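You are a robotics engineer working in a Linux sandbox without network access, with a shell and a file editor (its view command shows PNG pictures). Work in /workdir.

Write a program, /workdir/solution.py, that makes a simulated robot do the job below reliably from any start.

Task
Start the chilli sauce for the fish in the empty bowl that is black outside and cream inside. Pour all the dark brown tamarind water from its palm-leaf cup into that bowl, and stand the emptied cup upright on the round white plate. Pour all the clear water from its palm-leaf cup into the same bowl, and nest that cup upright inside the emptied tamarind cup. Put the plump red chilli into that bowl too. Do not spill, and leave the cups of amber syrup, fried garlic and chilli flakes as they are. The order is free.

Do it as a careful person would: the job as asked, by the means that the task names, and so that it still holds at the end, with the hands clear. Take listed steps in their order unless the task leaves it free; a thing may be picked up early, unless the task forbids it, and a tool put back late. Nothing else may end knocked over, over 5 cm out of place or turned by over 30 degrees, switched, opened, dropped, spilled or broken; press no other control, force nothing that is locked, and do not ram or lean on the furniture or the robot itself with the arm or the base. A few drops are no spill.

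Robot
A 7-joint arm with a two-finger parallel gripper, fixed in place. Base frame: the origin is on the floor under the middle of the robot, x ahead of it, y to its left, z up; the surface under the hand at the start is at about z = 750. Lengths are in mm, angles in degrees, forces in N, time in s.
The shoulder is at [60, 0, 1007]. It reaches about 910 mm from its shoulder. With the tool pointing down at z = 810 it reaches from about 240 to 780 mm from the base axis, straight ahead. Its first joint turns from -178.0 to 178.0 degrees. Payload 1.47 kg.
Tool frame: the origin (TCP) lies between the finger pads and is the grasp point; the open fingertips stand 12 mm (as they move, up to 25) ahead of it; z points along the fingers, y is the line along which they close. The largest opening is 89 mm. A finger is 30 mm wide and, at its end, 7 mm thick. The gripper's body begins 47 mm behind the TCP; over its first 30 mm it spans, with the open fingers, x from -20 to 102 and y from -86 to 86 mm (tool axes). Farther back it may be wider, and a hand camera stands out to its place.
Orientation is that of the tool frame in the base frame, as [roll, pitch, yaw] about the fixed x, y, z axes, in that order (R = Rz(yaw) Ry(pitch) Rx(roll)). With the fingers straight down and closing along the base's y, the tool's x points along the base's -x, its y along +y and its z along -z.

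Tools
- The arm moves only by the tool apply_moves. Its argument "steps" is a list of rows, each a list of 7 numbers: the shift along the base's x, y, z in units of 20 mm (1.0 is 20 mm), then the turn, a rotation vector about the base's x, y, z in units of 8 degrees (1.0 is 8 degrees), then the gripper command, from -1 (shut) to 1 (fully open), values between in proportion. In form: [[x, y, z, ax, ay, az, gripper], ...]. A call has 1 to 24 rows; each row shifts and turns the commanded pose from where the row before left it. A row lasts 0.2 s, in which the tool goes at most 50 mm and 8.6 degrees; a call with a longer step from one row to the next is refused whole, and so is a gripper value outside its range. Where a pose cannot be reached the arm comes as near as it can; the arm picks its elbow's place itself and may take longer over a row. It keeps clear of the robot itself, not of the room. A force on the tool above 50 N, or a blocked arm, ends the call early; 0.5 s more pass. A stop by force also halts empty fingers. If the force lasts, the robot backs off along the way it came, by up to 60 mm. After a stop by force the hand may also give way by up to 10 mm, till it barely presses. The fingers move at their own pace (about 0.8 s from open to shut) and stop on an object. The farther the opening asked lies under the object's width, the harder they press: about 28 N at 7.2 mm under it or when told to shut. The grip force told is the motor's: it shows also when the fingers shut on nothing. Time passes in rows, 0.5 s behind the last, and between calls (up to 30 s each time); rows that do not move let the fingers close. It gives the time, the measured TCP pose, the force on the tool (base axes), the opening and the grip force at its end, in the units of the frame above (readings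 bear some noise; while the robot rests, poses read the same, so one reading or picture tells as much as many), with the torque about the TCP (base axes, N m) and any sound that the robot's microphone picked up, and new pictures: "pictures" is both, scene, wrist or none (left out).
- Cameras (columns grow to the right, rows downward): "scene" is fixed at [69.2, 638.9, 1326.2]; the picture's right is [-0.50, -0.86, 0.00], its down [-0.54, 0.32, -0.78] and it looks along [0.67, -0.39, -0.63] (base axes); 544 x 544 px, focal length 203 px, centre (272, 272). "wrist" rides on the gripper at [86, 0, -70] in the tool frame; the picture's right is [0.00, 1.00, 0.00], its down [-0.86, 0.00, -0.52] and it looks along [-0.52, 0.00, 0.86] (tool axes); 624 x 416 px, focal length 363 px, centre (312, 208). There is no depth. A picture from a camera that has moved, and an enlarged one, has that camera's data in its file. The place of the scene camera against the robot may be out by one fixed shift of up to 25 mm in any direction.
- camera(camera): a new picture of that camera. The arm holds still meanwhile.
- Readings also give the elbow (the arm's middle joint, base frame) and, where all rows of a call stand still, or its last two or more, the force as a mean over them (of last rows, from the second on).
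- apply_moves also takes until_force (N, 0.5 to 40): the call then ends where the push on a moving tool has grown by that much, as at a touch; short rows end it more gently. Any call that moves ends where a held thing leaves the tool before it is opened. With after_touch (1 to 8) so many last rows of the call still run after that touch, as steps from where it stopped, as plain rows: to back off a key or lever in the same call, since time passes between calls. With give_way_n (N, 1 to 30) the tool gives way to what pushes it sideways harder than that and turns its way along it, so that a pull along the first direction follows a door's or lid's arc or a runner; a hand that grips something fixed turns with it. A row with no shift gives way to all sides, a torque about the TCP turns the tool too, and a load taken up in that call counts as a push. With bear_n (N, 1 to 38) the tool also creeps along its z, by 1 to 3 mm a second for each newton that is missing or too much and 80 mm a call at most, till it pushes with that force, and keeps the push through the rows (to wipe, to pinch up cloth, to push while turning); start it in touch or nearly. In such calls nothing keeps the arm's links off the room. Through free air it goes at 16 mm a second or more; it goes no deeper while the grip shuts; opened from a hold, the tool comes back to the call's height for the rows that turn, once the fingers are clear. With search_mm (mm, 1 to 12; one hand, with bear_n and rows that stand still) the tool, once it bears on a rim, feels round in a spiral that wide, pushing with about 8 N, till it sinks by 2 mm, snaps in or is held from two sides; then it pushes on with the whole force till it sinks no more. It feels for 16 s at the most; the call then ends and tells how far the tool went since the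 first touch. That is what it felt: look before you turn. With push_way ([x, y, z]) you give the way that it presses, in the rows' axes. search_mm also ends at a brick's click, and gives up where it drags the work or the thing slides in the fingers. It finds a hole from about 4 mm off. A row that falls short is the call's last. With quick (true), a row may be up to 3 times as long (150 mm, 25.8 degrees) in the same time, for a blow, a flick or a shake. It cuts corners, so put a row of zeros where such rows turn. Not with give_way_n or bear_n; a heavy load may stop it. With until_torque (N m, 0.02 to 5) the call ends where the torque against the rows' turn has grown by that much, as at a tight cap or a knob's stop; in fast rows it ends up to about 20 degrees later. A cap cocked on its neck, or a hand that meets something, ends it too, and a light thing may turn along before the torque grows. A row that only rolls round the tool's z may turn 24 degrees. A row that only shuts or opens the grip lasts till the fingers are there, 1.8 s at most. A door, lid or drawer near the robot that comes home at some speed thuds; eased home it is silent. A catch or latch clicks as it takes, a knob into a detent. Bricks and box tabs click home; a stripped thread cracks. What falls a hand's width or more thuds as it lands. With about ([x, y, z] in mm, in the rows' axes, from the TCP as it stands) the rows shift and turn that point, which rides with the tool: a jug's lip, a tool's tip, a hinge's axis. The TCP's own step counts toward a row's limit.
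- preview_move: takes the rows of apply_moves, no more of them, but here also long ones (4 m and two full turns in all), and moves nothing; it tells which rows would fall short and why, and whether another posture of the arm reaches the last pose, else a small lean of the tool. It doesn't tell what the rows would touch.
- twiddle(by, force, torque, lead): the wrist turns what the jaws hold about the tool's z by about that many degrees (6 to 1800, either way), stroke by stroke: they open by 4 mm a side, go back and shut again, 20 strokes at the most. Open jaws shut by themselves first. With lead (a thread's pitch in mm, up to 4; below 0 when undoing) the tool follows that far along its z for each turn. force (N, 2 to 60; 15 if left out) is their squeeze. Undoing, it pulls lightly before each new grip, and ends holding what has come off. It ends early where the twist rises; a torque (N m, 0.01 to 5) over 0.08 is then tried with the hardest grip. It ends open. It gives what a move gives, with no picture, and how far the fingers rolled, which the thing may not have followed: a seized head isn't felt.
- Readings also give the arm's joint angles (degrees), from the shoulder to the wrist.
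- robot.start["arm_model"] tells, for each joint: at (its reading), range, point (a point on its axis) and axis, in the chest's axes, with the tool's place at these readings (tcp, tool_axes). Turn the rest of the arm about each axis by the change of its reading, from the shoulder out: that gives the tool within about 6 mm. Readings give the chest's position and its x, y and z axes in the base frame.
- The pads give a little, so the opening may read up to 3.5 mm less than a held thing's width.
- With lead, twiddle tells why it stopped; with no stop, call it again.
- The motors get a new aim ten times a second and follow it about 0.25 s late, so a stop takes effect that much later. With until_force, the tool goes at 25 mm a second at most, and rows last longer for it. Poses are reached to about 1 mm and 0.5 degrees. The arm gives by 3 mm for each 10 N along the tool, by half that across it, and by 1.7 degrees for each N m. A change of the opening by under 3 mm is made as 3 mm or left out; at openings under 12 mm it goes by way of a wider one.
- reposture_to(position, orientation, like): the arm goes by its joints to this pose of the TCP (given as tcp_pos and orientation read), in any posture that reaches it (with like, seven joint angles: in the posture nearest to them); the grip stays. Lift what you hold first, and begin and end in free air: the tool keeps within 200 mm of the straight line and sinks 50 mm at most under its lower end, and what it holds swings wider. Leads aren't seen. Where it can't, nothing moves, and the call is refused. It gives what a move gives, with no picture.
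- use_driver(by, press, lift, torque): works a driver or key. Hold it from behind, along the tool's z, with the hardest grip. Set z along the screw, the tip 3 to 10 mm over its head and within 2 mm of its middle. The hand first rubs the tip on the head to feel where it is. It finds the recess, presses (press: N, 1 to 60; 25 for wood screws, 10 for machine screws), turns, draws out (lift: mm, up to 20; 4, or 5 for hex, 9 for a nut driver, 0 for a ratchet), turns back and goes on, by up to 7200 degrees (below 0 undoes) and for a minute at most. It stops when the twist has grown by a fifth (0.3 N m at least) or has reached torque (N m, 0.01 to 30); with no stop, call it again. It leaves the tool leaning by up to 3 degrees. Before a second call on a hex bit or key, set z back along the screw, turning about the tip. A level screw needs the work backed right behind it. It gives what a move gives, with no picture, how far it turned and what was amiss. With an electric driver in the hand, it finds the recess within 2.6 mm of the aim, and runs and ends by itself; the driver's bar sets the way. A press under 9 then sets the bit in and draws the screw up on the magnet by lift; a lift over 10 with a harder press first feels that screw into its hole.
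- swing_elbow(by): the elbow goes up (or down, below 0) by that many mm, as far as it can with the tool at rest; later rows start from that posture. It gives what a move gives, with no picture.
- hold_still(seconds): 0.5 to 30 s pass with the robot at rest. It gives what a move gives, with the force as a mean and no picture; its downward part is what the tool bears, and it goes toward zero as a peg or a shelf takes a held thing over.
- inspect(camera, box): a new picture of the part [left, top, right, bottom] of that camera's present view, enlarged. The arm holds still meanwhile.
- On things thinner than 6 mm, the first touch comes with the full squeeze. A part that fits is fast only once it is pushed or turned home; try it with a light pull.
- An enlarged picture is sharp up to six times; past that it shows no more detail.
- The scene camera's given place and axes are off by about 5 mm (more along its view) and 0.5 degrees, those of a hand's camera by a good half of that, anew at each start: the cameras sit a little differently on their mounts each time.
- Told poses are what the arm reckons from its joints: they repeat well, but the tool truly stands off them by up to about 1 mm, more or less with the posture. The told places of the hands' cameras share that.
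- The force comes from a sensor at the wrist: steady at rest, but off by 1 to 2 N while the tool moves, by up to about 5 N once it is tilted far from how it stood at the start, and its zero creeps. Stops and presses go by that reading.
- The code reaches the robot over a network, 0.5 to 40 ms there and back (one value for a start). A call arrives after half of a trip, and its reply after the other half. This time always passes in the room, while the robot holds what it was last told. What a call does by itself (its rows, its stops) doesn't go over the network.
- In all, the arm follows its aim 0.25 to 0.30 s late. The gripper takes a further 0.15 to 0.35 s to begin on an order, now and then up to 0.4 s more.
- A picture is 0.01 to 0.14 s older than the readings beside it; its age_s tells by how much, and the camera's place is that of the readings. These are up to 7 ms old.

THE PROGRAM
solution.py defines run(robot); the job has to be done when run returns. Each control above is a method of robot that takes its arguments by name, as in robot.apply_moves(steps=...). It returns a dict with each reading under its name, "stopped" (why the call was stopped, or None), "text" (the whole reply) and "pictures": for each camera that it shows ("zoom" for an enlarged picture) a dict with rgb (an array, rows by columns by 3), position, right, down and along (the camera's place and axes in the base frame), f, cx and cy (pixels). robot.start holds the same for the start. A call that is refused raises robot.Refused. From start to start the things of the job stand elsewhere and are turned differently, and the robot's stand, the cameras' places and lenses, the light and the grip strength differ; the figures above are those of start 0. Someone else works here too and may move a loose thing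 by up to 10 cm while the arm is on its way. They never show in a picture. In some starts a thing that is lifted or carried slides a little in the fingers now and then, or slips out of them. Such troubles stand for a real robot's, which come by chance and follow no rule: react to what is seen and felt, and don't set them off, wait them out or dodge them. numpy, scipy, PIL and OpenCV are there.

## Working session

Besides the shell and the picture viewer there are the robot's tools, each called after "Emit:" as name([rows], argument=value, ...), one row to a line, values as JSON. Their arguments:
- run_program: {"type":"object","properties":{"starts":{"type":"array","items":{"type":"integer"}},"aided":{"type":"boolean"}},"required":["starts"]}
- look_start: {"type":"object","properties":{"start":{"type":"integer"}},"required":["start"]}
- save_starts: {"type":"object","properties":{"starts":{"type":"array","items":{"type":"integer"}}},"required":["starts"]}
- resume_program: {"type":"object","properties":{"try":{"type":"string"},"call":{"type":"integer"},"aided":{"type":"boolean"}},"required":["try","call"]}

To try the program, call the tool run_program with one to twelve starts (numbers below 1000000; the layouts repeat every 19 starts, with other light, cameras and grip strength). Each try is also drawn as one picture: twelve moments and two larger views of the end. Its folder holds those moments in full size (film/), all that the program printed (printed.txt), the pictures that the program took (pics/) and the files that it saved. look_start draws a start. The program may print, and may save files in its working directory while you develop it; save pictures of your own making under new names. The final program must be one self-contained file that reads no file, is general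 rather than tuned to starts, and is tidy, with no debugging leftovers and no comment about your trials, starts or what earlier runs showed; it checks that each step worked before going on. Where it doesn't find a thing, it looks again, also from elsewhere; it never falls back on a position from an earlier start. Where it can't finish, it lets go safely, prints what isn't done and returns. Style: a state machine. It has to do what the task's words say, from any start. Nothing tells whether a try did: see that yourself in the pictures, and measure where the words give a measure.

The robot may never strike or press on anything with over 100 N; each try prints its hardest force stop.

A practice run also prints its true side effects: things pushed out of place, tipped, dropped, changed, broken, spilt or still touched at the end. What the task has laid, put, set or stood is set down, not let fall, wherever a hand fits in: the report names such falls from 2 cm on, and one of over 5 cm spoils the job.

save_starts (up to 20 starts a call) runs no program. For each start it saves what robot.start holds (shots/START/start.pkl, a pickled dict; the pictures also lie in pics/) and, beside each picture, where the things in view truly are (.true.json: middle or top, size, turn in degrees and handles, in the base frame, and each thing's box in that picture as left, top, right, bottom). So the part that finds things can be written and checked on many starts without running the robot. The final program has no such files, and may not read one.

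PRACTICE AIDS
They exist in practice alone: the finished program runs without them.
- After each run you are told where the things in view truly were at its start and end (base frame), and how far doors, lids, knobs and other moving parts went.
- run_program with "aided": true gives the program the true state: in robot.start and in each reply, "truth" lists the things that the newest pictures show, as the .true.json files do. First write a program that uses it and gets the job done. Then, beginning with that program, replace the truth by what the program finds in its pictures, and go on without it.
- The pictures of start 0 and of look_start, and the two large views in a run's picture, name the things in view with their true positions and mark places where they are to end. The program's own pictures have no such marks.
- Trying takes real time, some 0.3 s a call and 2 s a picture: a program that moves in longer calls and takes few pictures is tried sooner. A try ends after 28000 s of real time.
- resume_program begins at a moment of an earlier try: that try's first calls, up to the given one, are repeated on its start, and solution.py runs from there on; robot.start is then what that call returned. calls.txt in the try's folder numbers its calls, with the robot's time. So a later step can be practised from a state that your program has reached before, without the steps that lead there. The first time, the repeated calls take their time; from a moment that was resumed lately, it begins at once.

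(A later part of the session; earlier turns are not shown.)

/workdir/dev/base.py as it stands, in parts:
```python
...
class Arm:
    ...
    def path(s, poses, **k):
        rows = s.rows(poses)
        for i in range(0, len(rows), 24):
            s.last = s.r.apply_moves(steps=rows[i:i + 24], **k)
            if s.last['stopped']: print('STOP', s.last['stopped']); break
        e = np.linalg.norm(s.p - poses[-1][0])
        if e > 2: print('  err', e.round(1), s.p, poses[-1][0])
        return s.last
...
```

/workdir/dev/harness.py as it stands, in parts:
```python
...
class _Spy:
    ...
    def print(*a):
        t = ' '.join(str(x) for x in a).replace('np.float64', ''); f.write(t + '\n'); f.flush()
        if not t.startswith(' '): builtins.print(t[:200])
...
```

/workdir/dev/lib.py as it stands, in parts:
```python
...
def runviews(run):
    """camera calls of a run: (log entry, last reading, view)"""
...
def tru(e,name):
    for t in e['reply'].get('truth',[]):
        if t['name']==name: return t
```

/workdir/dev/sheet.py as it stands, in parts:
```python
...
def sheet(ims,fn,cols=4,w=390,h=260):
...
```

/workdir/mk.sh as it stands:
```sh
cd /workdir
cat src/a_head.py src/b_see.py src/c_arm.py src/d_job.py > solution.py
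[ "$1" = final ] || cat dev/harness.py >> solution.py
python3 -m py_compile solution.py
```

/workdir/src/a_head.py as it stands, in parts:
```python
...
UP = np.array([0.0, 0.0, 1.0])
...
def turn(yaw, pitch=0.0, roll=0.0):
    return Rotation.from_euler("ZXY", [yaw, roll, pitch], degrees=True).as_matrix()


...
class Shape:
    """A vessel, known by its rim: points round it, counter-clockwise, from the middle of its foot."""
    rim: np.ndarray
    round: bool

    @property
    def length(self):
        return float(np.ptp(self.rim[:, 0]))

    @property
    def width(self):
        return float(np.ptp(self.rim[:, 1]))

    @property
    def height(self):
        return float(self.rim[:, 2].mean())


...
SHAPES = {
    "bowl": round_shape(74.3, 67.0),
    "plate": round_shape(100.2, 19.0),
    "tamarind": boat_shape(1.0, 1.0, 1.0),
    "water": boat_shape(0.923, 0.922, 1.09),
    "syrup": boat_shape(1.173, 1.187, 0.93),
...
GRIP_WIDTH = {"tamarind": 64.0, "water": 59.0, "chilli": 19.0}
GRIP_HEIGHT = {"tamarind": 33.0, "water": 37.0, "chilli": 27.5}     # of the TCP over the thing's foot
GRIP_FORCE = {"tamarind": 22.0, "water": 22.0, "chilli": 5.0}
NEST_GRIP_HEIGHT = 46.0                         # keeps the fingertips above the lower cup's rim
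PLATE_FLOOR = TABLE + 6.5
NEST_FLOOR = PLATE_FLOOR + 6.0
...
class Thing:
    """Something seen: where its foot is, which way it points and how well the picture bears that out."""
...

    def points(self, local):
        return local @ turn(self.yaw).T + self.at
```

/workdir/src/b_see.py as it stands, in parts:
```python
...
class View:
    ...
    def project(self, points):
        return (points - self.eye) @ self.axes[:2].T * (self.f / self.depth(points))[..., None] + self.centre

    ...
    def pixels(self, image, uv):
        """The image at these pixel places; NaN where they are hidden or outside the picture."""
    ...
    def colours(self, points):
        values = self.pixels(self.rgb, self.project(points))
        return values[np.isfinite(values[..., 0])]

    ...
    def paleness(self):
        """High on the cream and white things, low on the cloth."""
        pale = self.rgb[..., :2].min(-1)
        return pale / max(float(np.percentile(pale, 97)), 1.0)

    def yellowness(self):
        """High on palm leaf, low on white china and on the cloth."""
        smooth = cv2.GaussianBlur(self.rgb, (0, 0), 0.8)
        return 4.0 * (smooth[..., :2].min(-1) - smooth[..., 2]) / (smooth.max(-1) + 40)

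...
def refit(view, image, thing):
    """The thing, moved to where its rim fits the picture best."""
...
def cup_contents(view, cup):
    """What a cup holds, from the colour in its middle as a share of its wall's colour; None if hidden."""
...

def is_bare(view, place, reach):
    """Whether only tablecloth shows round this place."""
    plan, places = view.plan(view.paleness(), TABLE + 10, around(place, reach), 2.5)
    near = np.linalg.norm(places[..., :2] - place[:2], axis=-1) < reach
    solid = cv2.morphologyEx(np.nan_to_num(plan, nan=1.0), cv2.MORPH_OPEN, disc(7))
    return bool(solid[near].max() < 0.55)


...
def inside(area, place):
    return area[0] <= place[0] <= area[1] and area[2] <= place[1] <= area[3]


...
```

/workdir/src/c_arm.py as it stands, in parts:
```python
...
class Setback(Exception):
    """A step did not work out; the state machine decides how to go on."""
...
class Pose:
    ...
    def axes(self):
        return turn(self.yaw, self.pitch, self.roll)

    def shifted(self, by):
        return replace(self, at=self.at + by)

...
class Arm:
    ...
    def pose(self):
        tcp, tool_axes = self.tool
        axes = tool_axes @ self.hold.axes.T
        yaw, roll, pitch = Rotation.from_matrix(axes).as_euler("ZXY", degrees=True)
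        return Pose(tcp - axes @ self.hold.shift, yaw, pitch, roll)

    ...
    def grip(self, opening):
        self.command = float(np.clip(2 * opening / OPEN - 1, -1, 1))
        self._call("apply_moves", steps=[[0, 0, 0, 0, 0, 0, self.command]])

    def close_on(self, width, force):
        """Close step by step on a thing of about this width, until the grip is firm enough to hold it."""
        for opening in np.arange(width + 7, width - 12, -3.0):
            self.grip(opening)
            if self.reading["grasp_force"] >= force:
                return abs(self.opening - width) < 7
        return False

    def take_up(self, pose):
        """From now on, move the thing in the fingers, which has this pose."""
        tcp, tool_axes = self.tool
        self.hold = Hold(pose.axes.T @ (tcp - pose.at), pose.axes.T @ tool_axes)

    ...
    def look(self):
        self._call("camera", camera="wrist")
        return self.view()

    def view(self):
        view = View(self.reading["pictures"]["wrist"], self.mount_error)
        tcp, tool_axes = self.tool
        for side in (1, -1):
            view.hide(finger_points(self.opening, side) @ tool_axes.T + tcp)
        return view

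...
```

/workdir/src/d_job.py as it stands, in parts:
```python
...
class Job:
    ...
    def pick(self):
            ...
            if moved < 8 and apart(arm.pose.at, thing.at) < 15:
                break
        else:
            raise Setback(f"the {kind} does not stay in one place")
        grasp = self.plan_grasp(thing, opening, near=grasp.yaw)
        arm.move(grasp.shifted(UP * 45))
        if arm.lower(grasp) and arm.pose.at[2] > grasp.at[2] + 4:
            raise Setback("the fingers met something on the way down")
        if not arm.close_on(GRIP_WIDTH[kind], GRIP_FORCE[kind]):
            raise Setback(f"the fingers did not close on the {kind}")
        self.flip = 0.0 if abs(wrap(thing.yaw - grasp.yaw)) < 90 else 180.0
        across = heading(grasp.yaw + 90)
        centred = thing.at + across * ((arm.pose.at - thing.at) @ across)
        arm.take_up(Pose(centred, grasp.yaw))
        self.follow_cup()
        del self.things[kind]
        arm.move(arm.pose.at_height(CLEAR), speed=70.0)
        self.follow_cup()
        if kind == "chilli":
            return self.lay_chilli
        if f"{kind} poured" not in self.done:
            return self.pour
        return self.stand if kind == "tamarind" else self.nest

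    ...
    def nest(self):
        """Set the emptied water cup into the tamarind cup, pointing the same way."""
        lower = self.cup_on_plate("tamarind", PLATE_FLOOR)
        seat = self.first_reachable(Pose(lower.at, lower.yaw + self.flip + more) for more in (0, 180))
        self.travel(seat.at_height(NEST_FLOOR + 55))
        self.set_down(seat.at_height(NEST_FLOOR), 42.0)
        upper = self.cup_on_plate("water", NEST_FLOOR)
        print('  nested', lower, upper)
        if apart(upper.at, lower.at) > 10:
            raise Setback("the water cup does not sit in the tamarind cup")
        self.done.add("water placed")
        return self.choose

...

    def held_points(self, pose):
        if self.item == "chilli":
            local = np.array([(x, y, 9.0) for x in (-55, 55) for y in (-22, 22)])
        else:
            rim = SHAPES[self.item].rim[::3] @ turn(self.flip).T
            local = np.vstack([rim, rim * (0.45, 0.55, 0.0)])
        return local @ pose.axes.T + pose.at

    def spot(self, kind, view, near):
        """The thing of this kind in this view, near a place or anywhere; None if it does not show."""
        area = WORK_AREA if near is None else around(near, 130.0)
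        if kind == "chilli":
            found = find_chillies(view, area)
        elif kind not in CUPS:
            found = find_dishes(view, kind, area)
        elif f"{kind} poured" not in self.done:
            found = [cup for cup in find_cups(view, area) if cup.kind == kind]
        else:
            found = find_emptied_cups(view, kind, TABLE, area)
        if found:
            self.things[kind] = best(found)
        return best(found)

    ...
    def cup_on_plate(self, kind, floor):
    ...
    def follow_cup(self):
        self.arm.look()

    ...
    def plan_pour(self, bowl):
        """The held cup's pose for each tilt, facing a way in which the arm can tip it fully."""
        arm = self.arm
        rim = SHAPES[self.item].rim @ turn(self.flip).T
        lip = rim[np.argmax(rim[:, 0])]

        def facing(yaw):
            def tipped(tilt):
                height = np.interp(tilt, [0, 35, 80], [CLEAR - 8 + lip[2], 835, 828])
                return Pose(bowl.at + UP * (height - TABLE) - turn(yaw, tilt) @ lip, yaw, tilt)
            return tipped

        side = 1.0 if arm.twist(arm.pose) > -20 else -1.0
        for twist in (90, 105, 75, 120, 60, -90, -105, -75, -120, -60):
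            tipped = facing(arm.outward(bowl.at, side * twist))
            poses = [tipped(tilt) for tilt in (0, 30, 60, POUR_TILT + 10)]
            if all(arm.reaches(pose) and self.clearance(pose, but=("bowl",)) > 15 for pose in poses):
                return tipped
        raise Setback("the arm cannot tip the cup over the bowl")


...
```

```bash
cd /workdir; python3 - <<'E'
exec(open('dev/lib.py').read())
sys.path.insert(0,'dev'); from sheet import sheet
ims=[]
for r in ('010_start12','010_start0','010_start1'):
    V=[x for x in runviews('runs/'+r) if x[0]['state']=='nest']
    for e,l,mk in (V[0],V[-2],V[-1]):
        v=mk(); t=tru(e,'tamarind cup'); uv=v.project(np.array(t['centre'])).astype(int)
        im=cv2.imread(v.file); im=cv2.copyMakeBorder(im,200,200,200,200,0); h=100 if e is not V[-2][0] else 180
        ims.append((r[4:]+' %d'%e['n'],im[uv[1]+200-h*2//3:uv[1]+200+h*2//3,uv[0]+200-h:uv[0]+200+h]))
    y=v.yellowness(); y=cv2.copyMakeBorder(np.clip(y*255,0,255).astype(np.uint8),200,200,200,200,0)
    ims.append(cv2.cvtColor(y[uv[1]+134:uv[1]+266,uv[0]+100:uv[0]+300],cv2.COLOR_GRAY2BGR))
    for k,f in (('tamarind',PLATE_FLOOR),('water',NEST_FLOOR)):
        c=refit(v,v.yellowness(),Thing(k,np.array([*t['centre'][:2],f]),t['yaw'])); print(r,t['centre'],t['yaw'],c,cup_contents(v,c))
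sheet(ims,'/tmp/a.png')
E
```

```text
010_start12 [470.0, 419.0, 778.0] -44.0 Thing(kind='tamarind', at=array([470.06, 418.55, 756.5 ]), yaw=np.float64(-44.21211283676908), support=0.9373530831150975, seen=1.0) nothing
010_start12 [470.0, 419.0, 778.0] -44.0 Thing(kind='water', at=array([471.91, 418.31, 762.5 ]), yaw=np.float64(-48.571430088857056), support=0.637335337435388, seen=1.0) water
010_start0 [298.0, 360.0, 778.0] -34.0 Thing(kind='tamarind', at=array([296.34, 360.75, 756.5 ]), yaw=np.float64(-34.06969825133453), support=0.9301985266917902, seen=1.0) nothing
010_start0 [298.0, 360.0, 778.0] -34.0 Thing(kind='water', at=array([298.46, 360.34, 762.5 ]), yaw=np.float64(-31.50743807113693), support=0.6568330814874118, seen=1.0) nothing
010_start1 [406.0, 222.0, 778.0] 121.0 Thing(kind='tamarind', at=array([405.98, 222.88, 756.5 ]), yaw=np.float64(121.77987475079829), support=0.9248533539942128, seen=1.0) water
010_start1 [406.0, 222.0, 778.0] 121.0 Thing(kind='water', at=array([409.56, 223.9 , 762.5 ]), yaw=np.float64(117.55090177000108), support=0.6846658523127381, seen=1.0) water
```

View /tmp/a.png

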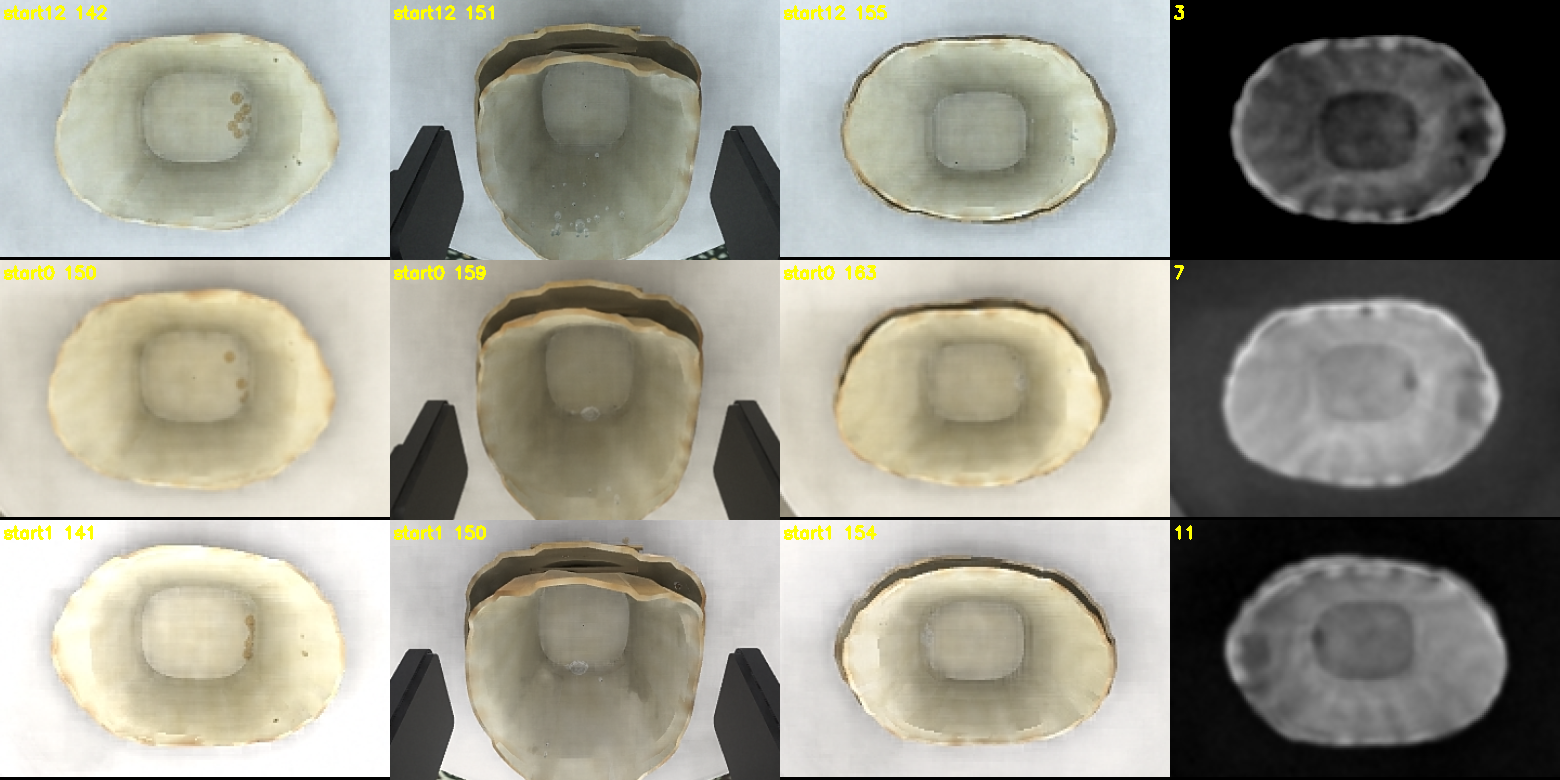

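```bash
cd /workdir; python3 - <<'E'
exec(open('dev/lib.py').read())
sys.path.insert(0,'dev'); from sheet import sheet
ims=[]
for r in ('010_start12','010_start0','010_start1'):
    A=runviews('runs/'+r)
    V=[x for x in A if x[0]['state']=='nest']
    for e,l,mk in (V[0],V[-1]):
        v=mk(); t=tru(e,'tamarind cup')
        lo=refit(v,v.yellowness(),Thing('tamarind',np.array([*t['centre'][:2],PLATE_FLOOR]),t['yaw']))
        c=refit(v,v.paleness(),Thing('water',np.array([*lo.at[:2],NEST_FLOOR]),lo.yaw)); print(r,e['n'],c.at-lo.at,round(c.yaw-lo.yaw,1),round(c.support,2))
    V=[x for x in A if x[0]['held'] and x[0]['item']=='water' and x[0]['state'] in('pick','pour')]
    for e,l,mk in (V[1],V[3],V[5],V[6]):
        v=mk(); t=tru(e,'water cup'); cup=Thing('water',np.array([*t['centre'][:2],t['foot_top_z'][0]]),t['yaw'])
        rim=SHAPES['water'].rim
        wall = v.colours(cup.points(rim * (0.88, 0.88, 0.9)))
        middle = v.colours(cup.points(np.vstack([rim * (s, s, 0) + UP * 16 for s in (0.1, 0.2, 0.3, 0.38)])))
        if len(wall) and len(middle): print('   ',e['n'],t['tilt'],np.median(middle,0)/np.percentile(wall,70,axis=0),cup_contents(v,cup))
        ims.append((r[4:]+' %d'%e['n'],cv2.imread(v.file)[130:,130:490]))
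sheet(ims,'/tmp/a.png',w=330,h=260)
E
```

```text
010_start12 142 [1.5  3.23 6.  ] 3.4 0.55
010_start12 155 [0.09 0.07 6.  ] -0.3 0.84
    98 0 [0.79 0.84 0.91] water
    102 0 [0.82 0.86 0.91] water
    108 80 [1.18 1.25 1.34] garlic
    110 0 [0.73 0.74 0.74] nothing
010_start0 150 [1.38 3.03 6.  ] 2.2 0.53
010_start0 163 [-0.27  0.22  6.  ] 0.9 0.52
    107 0 [0.72 0.77 0.82] water
    111 0 [0.78 0.88 0.99] water
    117 80 [1.1  1.12 1.2 ] None
    119 0 [0.78 0.82 0.86] water
010_start1 141 [2.8  2.04 6.  ] -0.8 0.52
010_start1 154 [ 0.46 -1.    6.  ] -2.0 0.6
    98 0 [0.68 0.71 0.76] water
    102 0 [0.78 0.82 0.91] water
    108 80 [1.28 1.3  1.42] garlic
    110 0 [0.71 0.72 0.7 ] nothing
```

View /tmp/a.png

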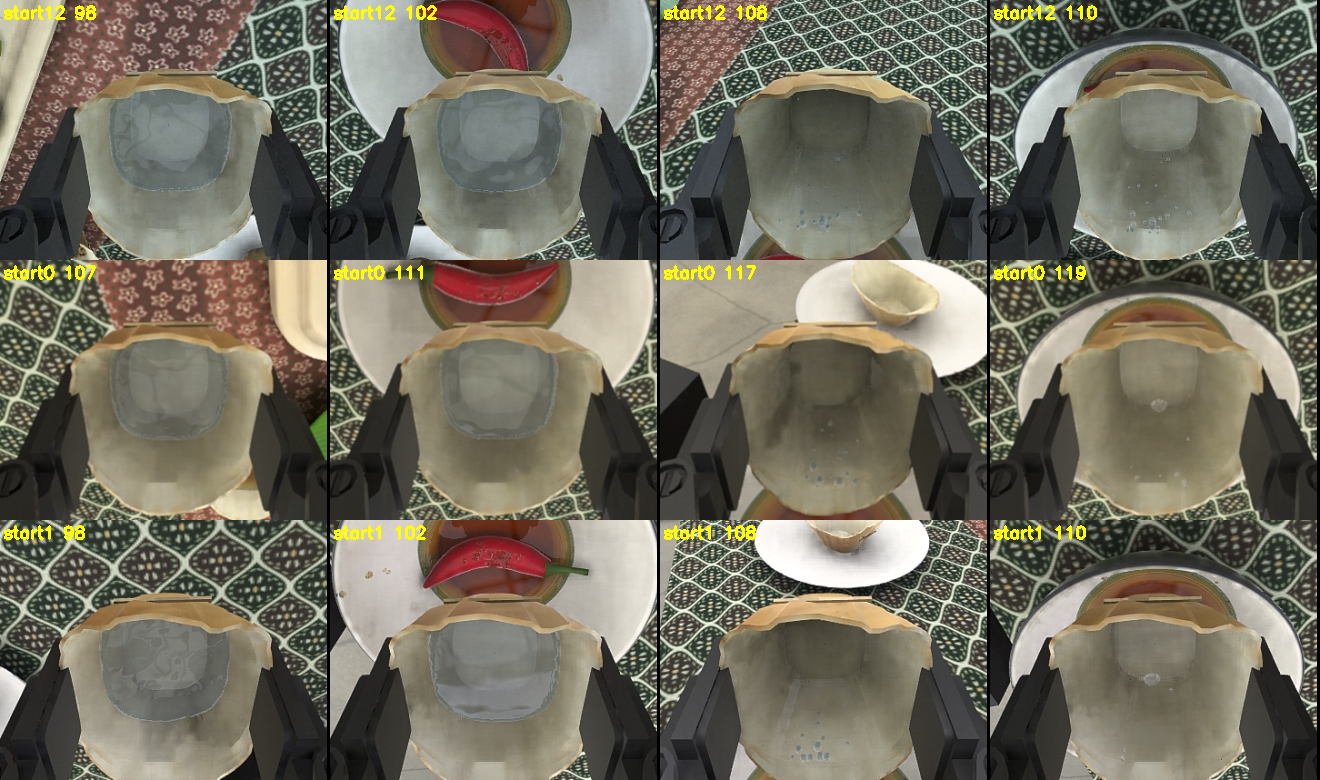

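```bash
cd /workdir; python3 - <<'E'
s=open('src/b_see.py').read()
i=s.index('def is_bare')
s=s[:i]+'''def holds_liquid(view, rim_at):
    """Whether a held cup's lower wall is tinted or darkened; rim_at(scale) gives points on its inside."""
    lower, upper = (view.colours(rim_at(scale)) for scale in ((0.56, 0.6, 0.3), (0.85, 0.85, 0.8)))
    red, green, blue = np.median(lower, 0) / np.median(upper, 0)
    return red, green, blue


def gap_share(view, cup):
    """How much of a cup's rim has the dark gap inside it that a nested cup leaves."""
    rim = SHAPES[cup.kind].rim
    rings = np.stack([cup.points(rim * (s, s, 1.0)) for s in np.linspace(0.78, 1.0, 16)])
    shade = view.pixels(view.paleness(), view.project(rings))
    return float(np.mean(shade.min(0) < 0.7 * np.nanpercentile(shade, 80, axis=0)))


'''+s[i:]
open('src/b_see.py','w').write(s)
exec(open('dev/lib.py').read())
for r in ('010_start12','010_start0','010_start1'):
    A=runviews('runs/'+r)
    V=[x for x in A if x[0]['state']=='nest']
    for e,l,mk in (V[0],V[-1]):
        v=mk(); t=tru(e,'tamarind cup')
        lo=refit(v,v.yellowness(),Thing('tamarind',np.array([*t['centre'][:2],PLATE_FLOOR]),t['yaw']))
        print(r,e['n'],gap_share(v,lo))
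    for k in ('tamarind','water'):
      o=[]
      for e,l,mk in [x for x in A if x[0]['held'] and x[0]['item']==k]:
        v=mk(); t=tru(e,k+' cup')
        if t['tilt']>10: o.append('|'); continue
        tcp,R=v.tool; ax=R@e['hold'][1].T; at=tcp-ax@e['hold'][0]
        rim=SHAPES[k].rim@turn(e['flip']).T; rim=rim[rim[:,0]>10]
        a=holds_liquid(v,lambda s:(rim*s)@ax.T+at); o.append(f'{a[1]:.2f}/{a[2]/a[0]:.2f}')
      print('  ',k,e['flip'],*o)
E
```

```text
010_start12 142 0.041666666666666664
010_start12 155 0.6666666666666666
   tamarind 0.0 0.41/1.02 0.39/1.04 0.32/0.89 0.40/1.03 0.36/0.98 | 0.76/0.97 0.72/0.97 0.69/1.01 0.68/1.01 0.68/0.99 0.68/1.01
   water 0.0 0.71/1.10 0.71/1.10 0.73/1.11 0.77/1.17 0.71/1.12 | 0.68/0.91 0.67/0.92 0.63/0.93 0.64/0.91 0.63/0.93 0.61/0.92 0.63/0.89 0.66/0.94 0.64/0.94
010_start0 150 0.0
010_start0 163 0.5138888888888888
   tamarind 0.0 0.22/0.75 0.17/0.74 0.17/0.75 0.34/1.01 0.33/0.99 | 0.79/0.97 0.78/0.97 0.72/0.97 0.72/0.97 0.72/0.98 0.72/0.98
   water 0.0 0.77/1.18 0.72/1.17 0.75/1.14 0.79/1.19 0.76/1.16 | 0.71/0.95 0.69/0.95 0.56/0.91 0.56/0.89 0.55/0.88 0.55/0.90 0.68/0.92 0.67/0.95 0.67/0.94
010_start1 141 0.027777777777777776
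010_start1 154 0.5277777777777778
   tamarind 180.0 0.32/0.73 0.22/0.67 0.29/0.70 0.43/1.12 0.52/1.22 | 0.78/0.92 0.75/0.95 0.74/0.97 0.74/0.97 0.74/0.96 0.76/0.96
   water 0.0 0.62/1.11 0.62/1.13 0.65/1.09 0.85/1.21 0.84/1.20 | 0.67/0.89 0.64/0.93 0.62/0.93 0.64/0.92 0.62/0.91 0.60/0.92 0.63/0.91 0.68/0.94 0.68/0.93
```

```bash
cd /workdir; cat > dev/sub.py <<'E'
def sub(fn,a,b):
    fn={'A':'a_head','B':'b_see','C':'c_arm','D':'d_job'}[fn]; fn=f'/workdir/src/{fn}.py'
    s=open(fn).read(); assert s.count(a)==1,(fn,a,s.count(a)); open(fn,'w').write(s.replace(a,b))
def cut(fn,a,b,new):
    fn={'A':'a_head','B':'b_see','C':'c_arm','D':'d_job'}[fn]; fn=f'/workdir/src/{fn}.py'
    s=open(fn).read(); assert s.count(a)==1,(fn,a,s.count(a)); i=s.index(a); j=s.index(b,i+1); open(fn,'w').write(s[:i]+new+s[j:])
E
python3 - <<'E'
exec(open('dev/sub.py').read())
cut('B','def holds_liquid','def gap_share','''def holds_liquid(view, rim, pose):
    """Whether the lower wall of a held cup, on the side that faces the camera, is tinted or darkened."""
    far = rim[rim[:, 0] > 10]
    lower, upper = (view.colours(pose.points(far * scale)) for scale in ((0.56, 0.6, 0.3), (0.85, 0.85, 0.8)))
    if not (len(lower) and len(upper)):
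        return False
    red, green, blue = np.median(lower, 0) / np.median(upper, 0)
    return bool(blue > 1.06 * red or green < 0.47)


''')
sub('C','''    def shifted(self, by):''','''    def points(self, local):
        return local @ self.axes.T + self.at

    def shifted(self, by):''')
cut('C','    def close_on','    def take_up','''    def close_on(self, width, gently):
        """Close on a thing of about this width, if gently then step by step; tells whether it is held."""
        for opening in np.arange(width + 7, width - 12, -3.0) if gently else (width + 6, width - 6):
            self.grip(opening)
            if self.reading["grasp_force"] >= 5.0:
                return abs(self.opening - width) < 6
        return False

''')
sub('A','''GRIP_FORCE = {"tamarind": 22.0, "water": 22.0, "chilli": 5.0}
''','')
sub('D','arm.close_on(GRIP_WIDTH[kind], GRIP_FORCE[kind])','arm.close_on(GRIP_WIDTH[kind], gently=kind == "chilli")')
sub('D','''        self.follow_cup()
        self.done.add(f"{kind} poured")''','''        if holds_liquid(arm.look(), self.held_rim, arm.pose):
            raise Setback(f"the {kind} cup is not empty yet")
        self.done.add(f"{kind} poured")''')
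cut('D','''        upper = self.cup_on_plate("water"''','''        self.done.add("water placed")''','''        pair = self.cup_on_plate("tamarind", PLATE_FLOOR)
        print('  nested', pair, gap_share(self.view, pair))
        if gap_share(self.view, pair) < 0.2:
            raise Setback("the water cup does not sit in the tamarind cup")
''')
cut('D','    def held_points','    def spot','''    @property
    def held_rim(self):
        return SHAPES[self.item].rim @ turn(self.flip).T

    def held_points(self, pose):
        if self.item == "chilli":
            return pose.points(np.array([(x, y, 9.0) for x in (-55, 55) for y in (-22, 22)]))
        rim = self.held_rim[::3]
        return pose.points(np.vstack([rim, rim * (0.45, 0.55, 0.0)]))

''')
sub('D','''        rim = SHAPES[self.item].rim @ turn(self.flip).T
        lip = rim[np.argmax(rim[:, 0])]''','''        lip = max(self.held_rim, key=lambda point: point[0])''')
E
sh mk.sh
```

```text
(no output)
```

Emit:
run_program(starts=[2,3,4,5,6,7,8,9,10,11], aided=true)

```text
start 2: the program ran to its end; ended at 243 s after 153 calls; force stops 0; side effects: none; picture: runs/011_start2/film.png
truly, at the start (base frame, mm): tamarind cup middle [573.0, 274.0, 772.0], turned 153.0 degrees; cereal bowl middle [327.0, 159.0, 784.0], turned 151.0 degrees; side plate middle [309.0, 516.0, 760.0], turned 42.0 degrees; water cup middle [522.0, 136.0, 774.0], turned -27.0 degrees; plump red chilli middle [558.0, -259.0, 759.0], turned -98.0 degrees
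truly, at the end (base frame, mm): tamarind cup middle [307.0, 516.0, 778.0], turned -26.0 degrees; cereal bowl middle [327.0, 159.0, 784.0], turned 151.0 degrees; side plate middle [309.0, 516.0, 760.0], turned 42.0 degrees; water cup middle [306.0, 517.0, 786.0], turned -26.0 degrees; plump red chilli middle [330.0, 160.0, 771.0], turned 36.0 degrees; palm syrup cup middle [662.0, 4.0, 770.0], turned -110.0 degrees; cap middle [637.0, 571.0, 1034.0], turned -90.0 degrees

start 3: the program ran to its end; ended at 234 s after 148 calls; force stops 0; side effects: none; picture: runs/011_start3/film.png
truly, at the start (base frame, mm): tamarind cup middle [633.0, 312.0, 772.0], turned -104.0 degrees; cereal bowl middle [421.0, 3.0, 784.0], turned -6.0 degrees; side plate middle [335.0, 519.0, 760.0], turned -149.0 degrees; water cup middle [501.0, 268.0, 774.0], turned 2.0 degrees; plump red chilli middle [326.0, -169.0, 759.0], turned 68.0 degrees
truly, at the end (base frame, mm): tamarind cup middle [339.0, 516.0, 778.0], turned -29.0 degrees; cereal bowl middle [420.0, 3.0, 784.0], turned -5.0 degrees; side plate middle [335.0, 519.0, 760.0], turned -149.0 degrees; water cup middle [339.0, 517.0, 786.0], turned -30.0 degrees; plump red chilli middle [418.0, 4.0, 771.0], turned 178.0 degrees; palm syrup cup middle [662.0, 4.0, 770.0], turned -110.0 degrees; cap middle [637.0, 571.0, 1034.0], turned -90.0 degrees

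start 4: the program ran to its end; ended at 256 s after 164 calls; force stops 0; side effects: none; picture: runs/011_start4/film.png
truly, at the start (base frame, mm): tamarind cup middle [581.0, 262.0, 772.0], turned -65.0 degrees; cereal bowl middle [333.0, 56.0, 784.0], turned -70.0 degrees; side plate middle [391.0, 520.0, 760.0], turned 52.0 degrees; water cup middle [607.0, 150.0, 774.0], turned 6.0 degrees; plump red chilli middle [543.0, 34.0, 759.0], turned -108.0 degrees
truly, at the end (base frame, mm): tamarind cup middle [393.0, 521.0, 778.0], turned -32.0 degrees; cereal bowl middle [333.0, 56.0, 784.0], turned -69.0 degrees; side plate middle [391.0, 520.0, 760.0], turned 52.0 degrees; water cup middle [392.0, 521.0, 786.0], turned -33.0 degrees; plump red chilli middle [329.0, 58.0, 772.0], turned -171.0 degrees; palm syrup cup middle [662.0, 4.0, 770.0], turned -110.0 degrees; cap middle [637.0, 571.0, 1034.0], turned -90.0 degrees
pick: the fingers did not close on the chilli

start 5: the program ran to its end; ended at 227 s after 146 calls; force stops 0; side effects: none; picture: runs/011_start5/film.png
truly, at the start (base frame, mm): tamarind cup middle [621.0, 347.0, 772.0], turned -72.0 degrees; cereal bowl middle [424.0, 76.0, 784.0], turned -5.0 degrees; side plate middle [383.0, 495.0, 760.0], turned -116.0 degrees; water cup middle [615.0, 221.0, 774.0], turned -169.0 degrees; plump red chilli middle [278.0, 29.0, 759.0], turned 169.0 degrees; cap middle [637.0, 621.0, 1034.0], turned -90.0 degrees; fish sauce bottle middle [637.0, 621.0, 895.0], turned -90.0 degrees
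truly, at the end (base frame, mm): tamarind cup middle [387.0, 496.0, 778.0], turned -31.0 degrees; cereal bowl middle [423.0, 75.0, 784.0], turned -6.0 degrees; side plate middle [383.0, 495.0, 760.0], turned -116.0 degrees; water cup middle [386.0, 497.0, 786.0], turned -31.0 degrees; plump red chilli middle [407.0, 76.0, 774.0], turned -172.0 degrees; palm syrup cup middle [662.0, 54.0, 770.0], turned -110.0 degrees

start 6: the program ran to its end; ended at 234 s after 148 calls; force stops 0; side effects: none; picture: runs/011_start6/film.png
truly, at the start (base frame, mm): tamarind cup middle [583.0, 277.0, 772.0], turned 5.0 degrees; cereal bowl middle [340.0, 131.0, 784.0], turned -92.0 degrees; side plate middle [309.0, 350.0, 760.0], turned -1.0 degrees; water cup middle [531.0, -57.0, 774.0], turned 87.0 degrees; plump red chilli middle [373.0, -328.0, 759.0], turned 151.0 degrees; cap middle [637.0, 571.0, 1034.0], turned -90.0 degrees
truly, at the end (base frame, mm): tamarind cup middle [309.0, 352.0, 778.0], turned 144.0 degrees; cereal bowl middle [339.0, 131.0, 784.0], turned -92.0 degrees; side plate middle [309.0, 350.0, 760.0], turned -1.0 degrees; water cup middle [309.0, 351.0, 786.0], turned 145.0 degrees; plump red chilli middle [336.0, 131.0, 771.0], turned -160.0 degrees; palm syrup cup middle [662.0, 4.0, 770.0], turned -110.0 degrees; cap middle [637.0, 571.0, 1034.0], turned -90.0 degrees

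start 7: the program ran to its end; ended at 231 s after 146 calls; force stops 0; side effects: none; picture: runs/011_start7/film.png
truly, at the start (base frame, mm): tamarind cup middle [466.0, 355.0, 772.0], turned -86.0 degrees; cereal bowl middle [457.0, 150.0, 784.0], turned -71.0 degrees; side plate middle [408.0, 607.0, 760.0], turned -106.0 degrees; water cup middle [618.0, 197.0, 774.0], turned -122.0 degrees; plump red chilli middle [561.0, -148.0, 759.0], turned -118.0 degrees; palm syrup cup middle [662.0, 54.0, 770.0], turned -110.0 degrees
truly, at the end (base frame, mm): tamarind cup middle [409.0, 606.0, 778.0], turned -30.0 degrees; cereal bowl middle [456.0, 150.0, 784.0], turned -70.0 degrees; side plate middle [408.0, 607.0, 760.0], turned -106.0 degrees; water cup middle [409.0, 606.0, 786.0], turned -29.0 degrees; plump red chilli middle [454.0, 148.0, 771.0], turned -163.0 degrees; palm syrup cup middle [662.0, 54.0, 770.0], turned -110.0 degrees

start 8: the program ran to its end; ended at 246 s after 151 calls; force stops 0; side effects: none; picture: runs/011_start8/film.png
truly, at the start (base frame, mm): tamarind cup middle [582.0, 274.0, 772.0], turned 2.0 degrees; cereal bowl middle [273.0, -92.0, 784.0], turned 97.0 degrees; side plate middle [359.0, 317.0, 760.0], turned -43.0 degrees; water cup middle [605.0, 148.0, 774.0], turned 16.0 degrees; plump red chilli middle [395.0, -233.0, 759.0], turned 138.0 degrees; cap middle [637.0, 571.0, 1034.0], turned -90.0 degrees
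truly, at the end (base frame, mm): tamarind cup middle [356.0, 317.0, 778.0], turned 137.0 degrees; cereal bowl middle [273.0, -91.0, 784.0], turned 98.0 degrees; side plate middle [359.0, 317.0, 760.0], turned -43.0 degrees; water cup middle [357.0, 317.0, 786.0], turned 137.0 degrees; plump red chilli middle [269.0, -90.0, 771.0], turned 149.0 degrees; palm syrup cup middle [662.0, 4.0, 770.0], turned -110.0 degrees

start 9: the program ran to its end; ended at 229 s after 147 calls; force stops 0; side effects: none; picture: runs/011_start9/film.png
truly, at the start (base frame, mm): tamarind cup middle [655.0, 228.0, 772.0], turned -20.0 degrees; cereal bowl middle [473.0, -12.0, 784.0], turned -148.0 degrees; side plate middle [382.0, 294.0, 760.0], turned -132.0 degrees; water cup middle [630.0, 112.0, 774.0], turned -104.0 degrees; plump red chilli middle [420.0, -189.0, 759.0], turned -58.0 degrees
truly, at the end (base frame, mm): tamarind cup middle [384.0, 298.0, 778.0], turned 130.0 degrees; cereal bowl middle [473.0, -12.0, 784.0], turned -148.0 degrees; side plate middle [382.0, 294.0, 760.0], turned -132.0 degrees; water cup middle [384.0, 297.0, 786.0], turned 131.0 degrees; plump red chilli middle [476.0, -13.0, 771.0], turned 5.0 degrees; cap middle [687.0, 521.0, 1034.0], turned -90.0 degrees; garlic cup middle [676.0, 370.0, 770.0], turned 28.0 degrees; palm syrup cup middle [712.0, -46.0, 770.0], turned -110.0 degrees

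start 10: the program ran to its end; ended at 223 s after 147 calls; force stops 0; side effects: none; picture: runs/011_start10/film.png
truly, at the start (base frame, mm): tamarind cup middle [683.0, 312.0, 772.0], turned -104.0 degrees; cereal bowl middle [480.0, 220.0, 784.0], turned -58.0 degrees; side plate middle [378.0, 468.0, 760.0], turned 159.0 degrees; water cup middle [668.0, 181.0, 774.0], turned -53.0 degrees; plump red chilli middle [393.0, -82.0, 759.0], turned -31.0 degrees
truly, at the end (base frame, mm): tamarind cup middle [381.0, 468.0, 778.0], turned -34.0 degrees; cereal bowl middle [480.0, 220.0, 784.0], turned -58.0 degrees; side plate middle [378.0, 468.0, 760.0], turned 159.0 degrees; water cup middle [380.0, 468.0, 786.0], turned -34.0 degrees; plump red chilli middle [485.0, 218.0, 772.0], turned 38.0 degrees; palm syrup cup middle [712.0, 4.0, 770.0], turned -110.0 degrees

start 11: the program ran to its end; ended at 227 s after 146 calls; force stops 0; side effects: none; picture: runs/011_start11/film.png
truly, at the start (base frame, mm): tamarind cup middle [622.0, 344.0, 772.0], turned -124.0 degrees; cereal bowl middle [345.0, 179.0, 784.0], turned -176.0 degrees; side plate middle [473.0, 538.0, 760.0], turned 92.0 degrees; water cup middle [597.0, 61.0, 774.0], turned 86.0 degrees; plump red chilli middle [346.0, -114.0, 759.0], turned 15.0 degrees
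truly, at the end (base frame, mm): tamarind cup middle [472.0, 532.0, 778.0], turned -41.0 degrees; cereal bowl middle [345.0, 179.0, 784.0], turned -176.0 degrees; side plate middle [473.0, 538.0, 760.0], turned 92.0 degrees; water cup middle [472.0, 533.0, 786.0], turned -41.0 degrees; plump red chilli middle [348.0, 179.0, 771.0], turned 36.0 degrees; palm syrup cup middle [712.0, 54.0, 770.0], turned -110.0 degrees
```

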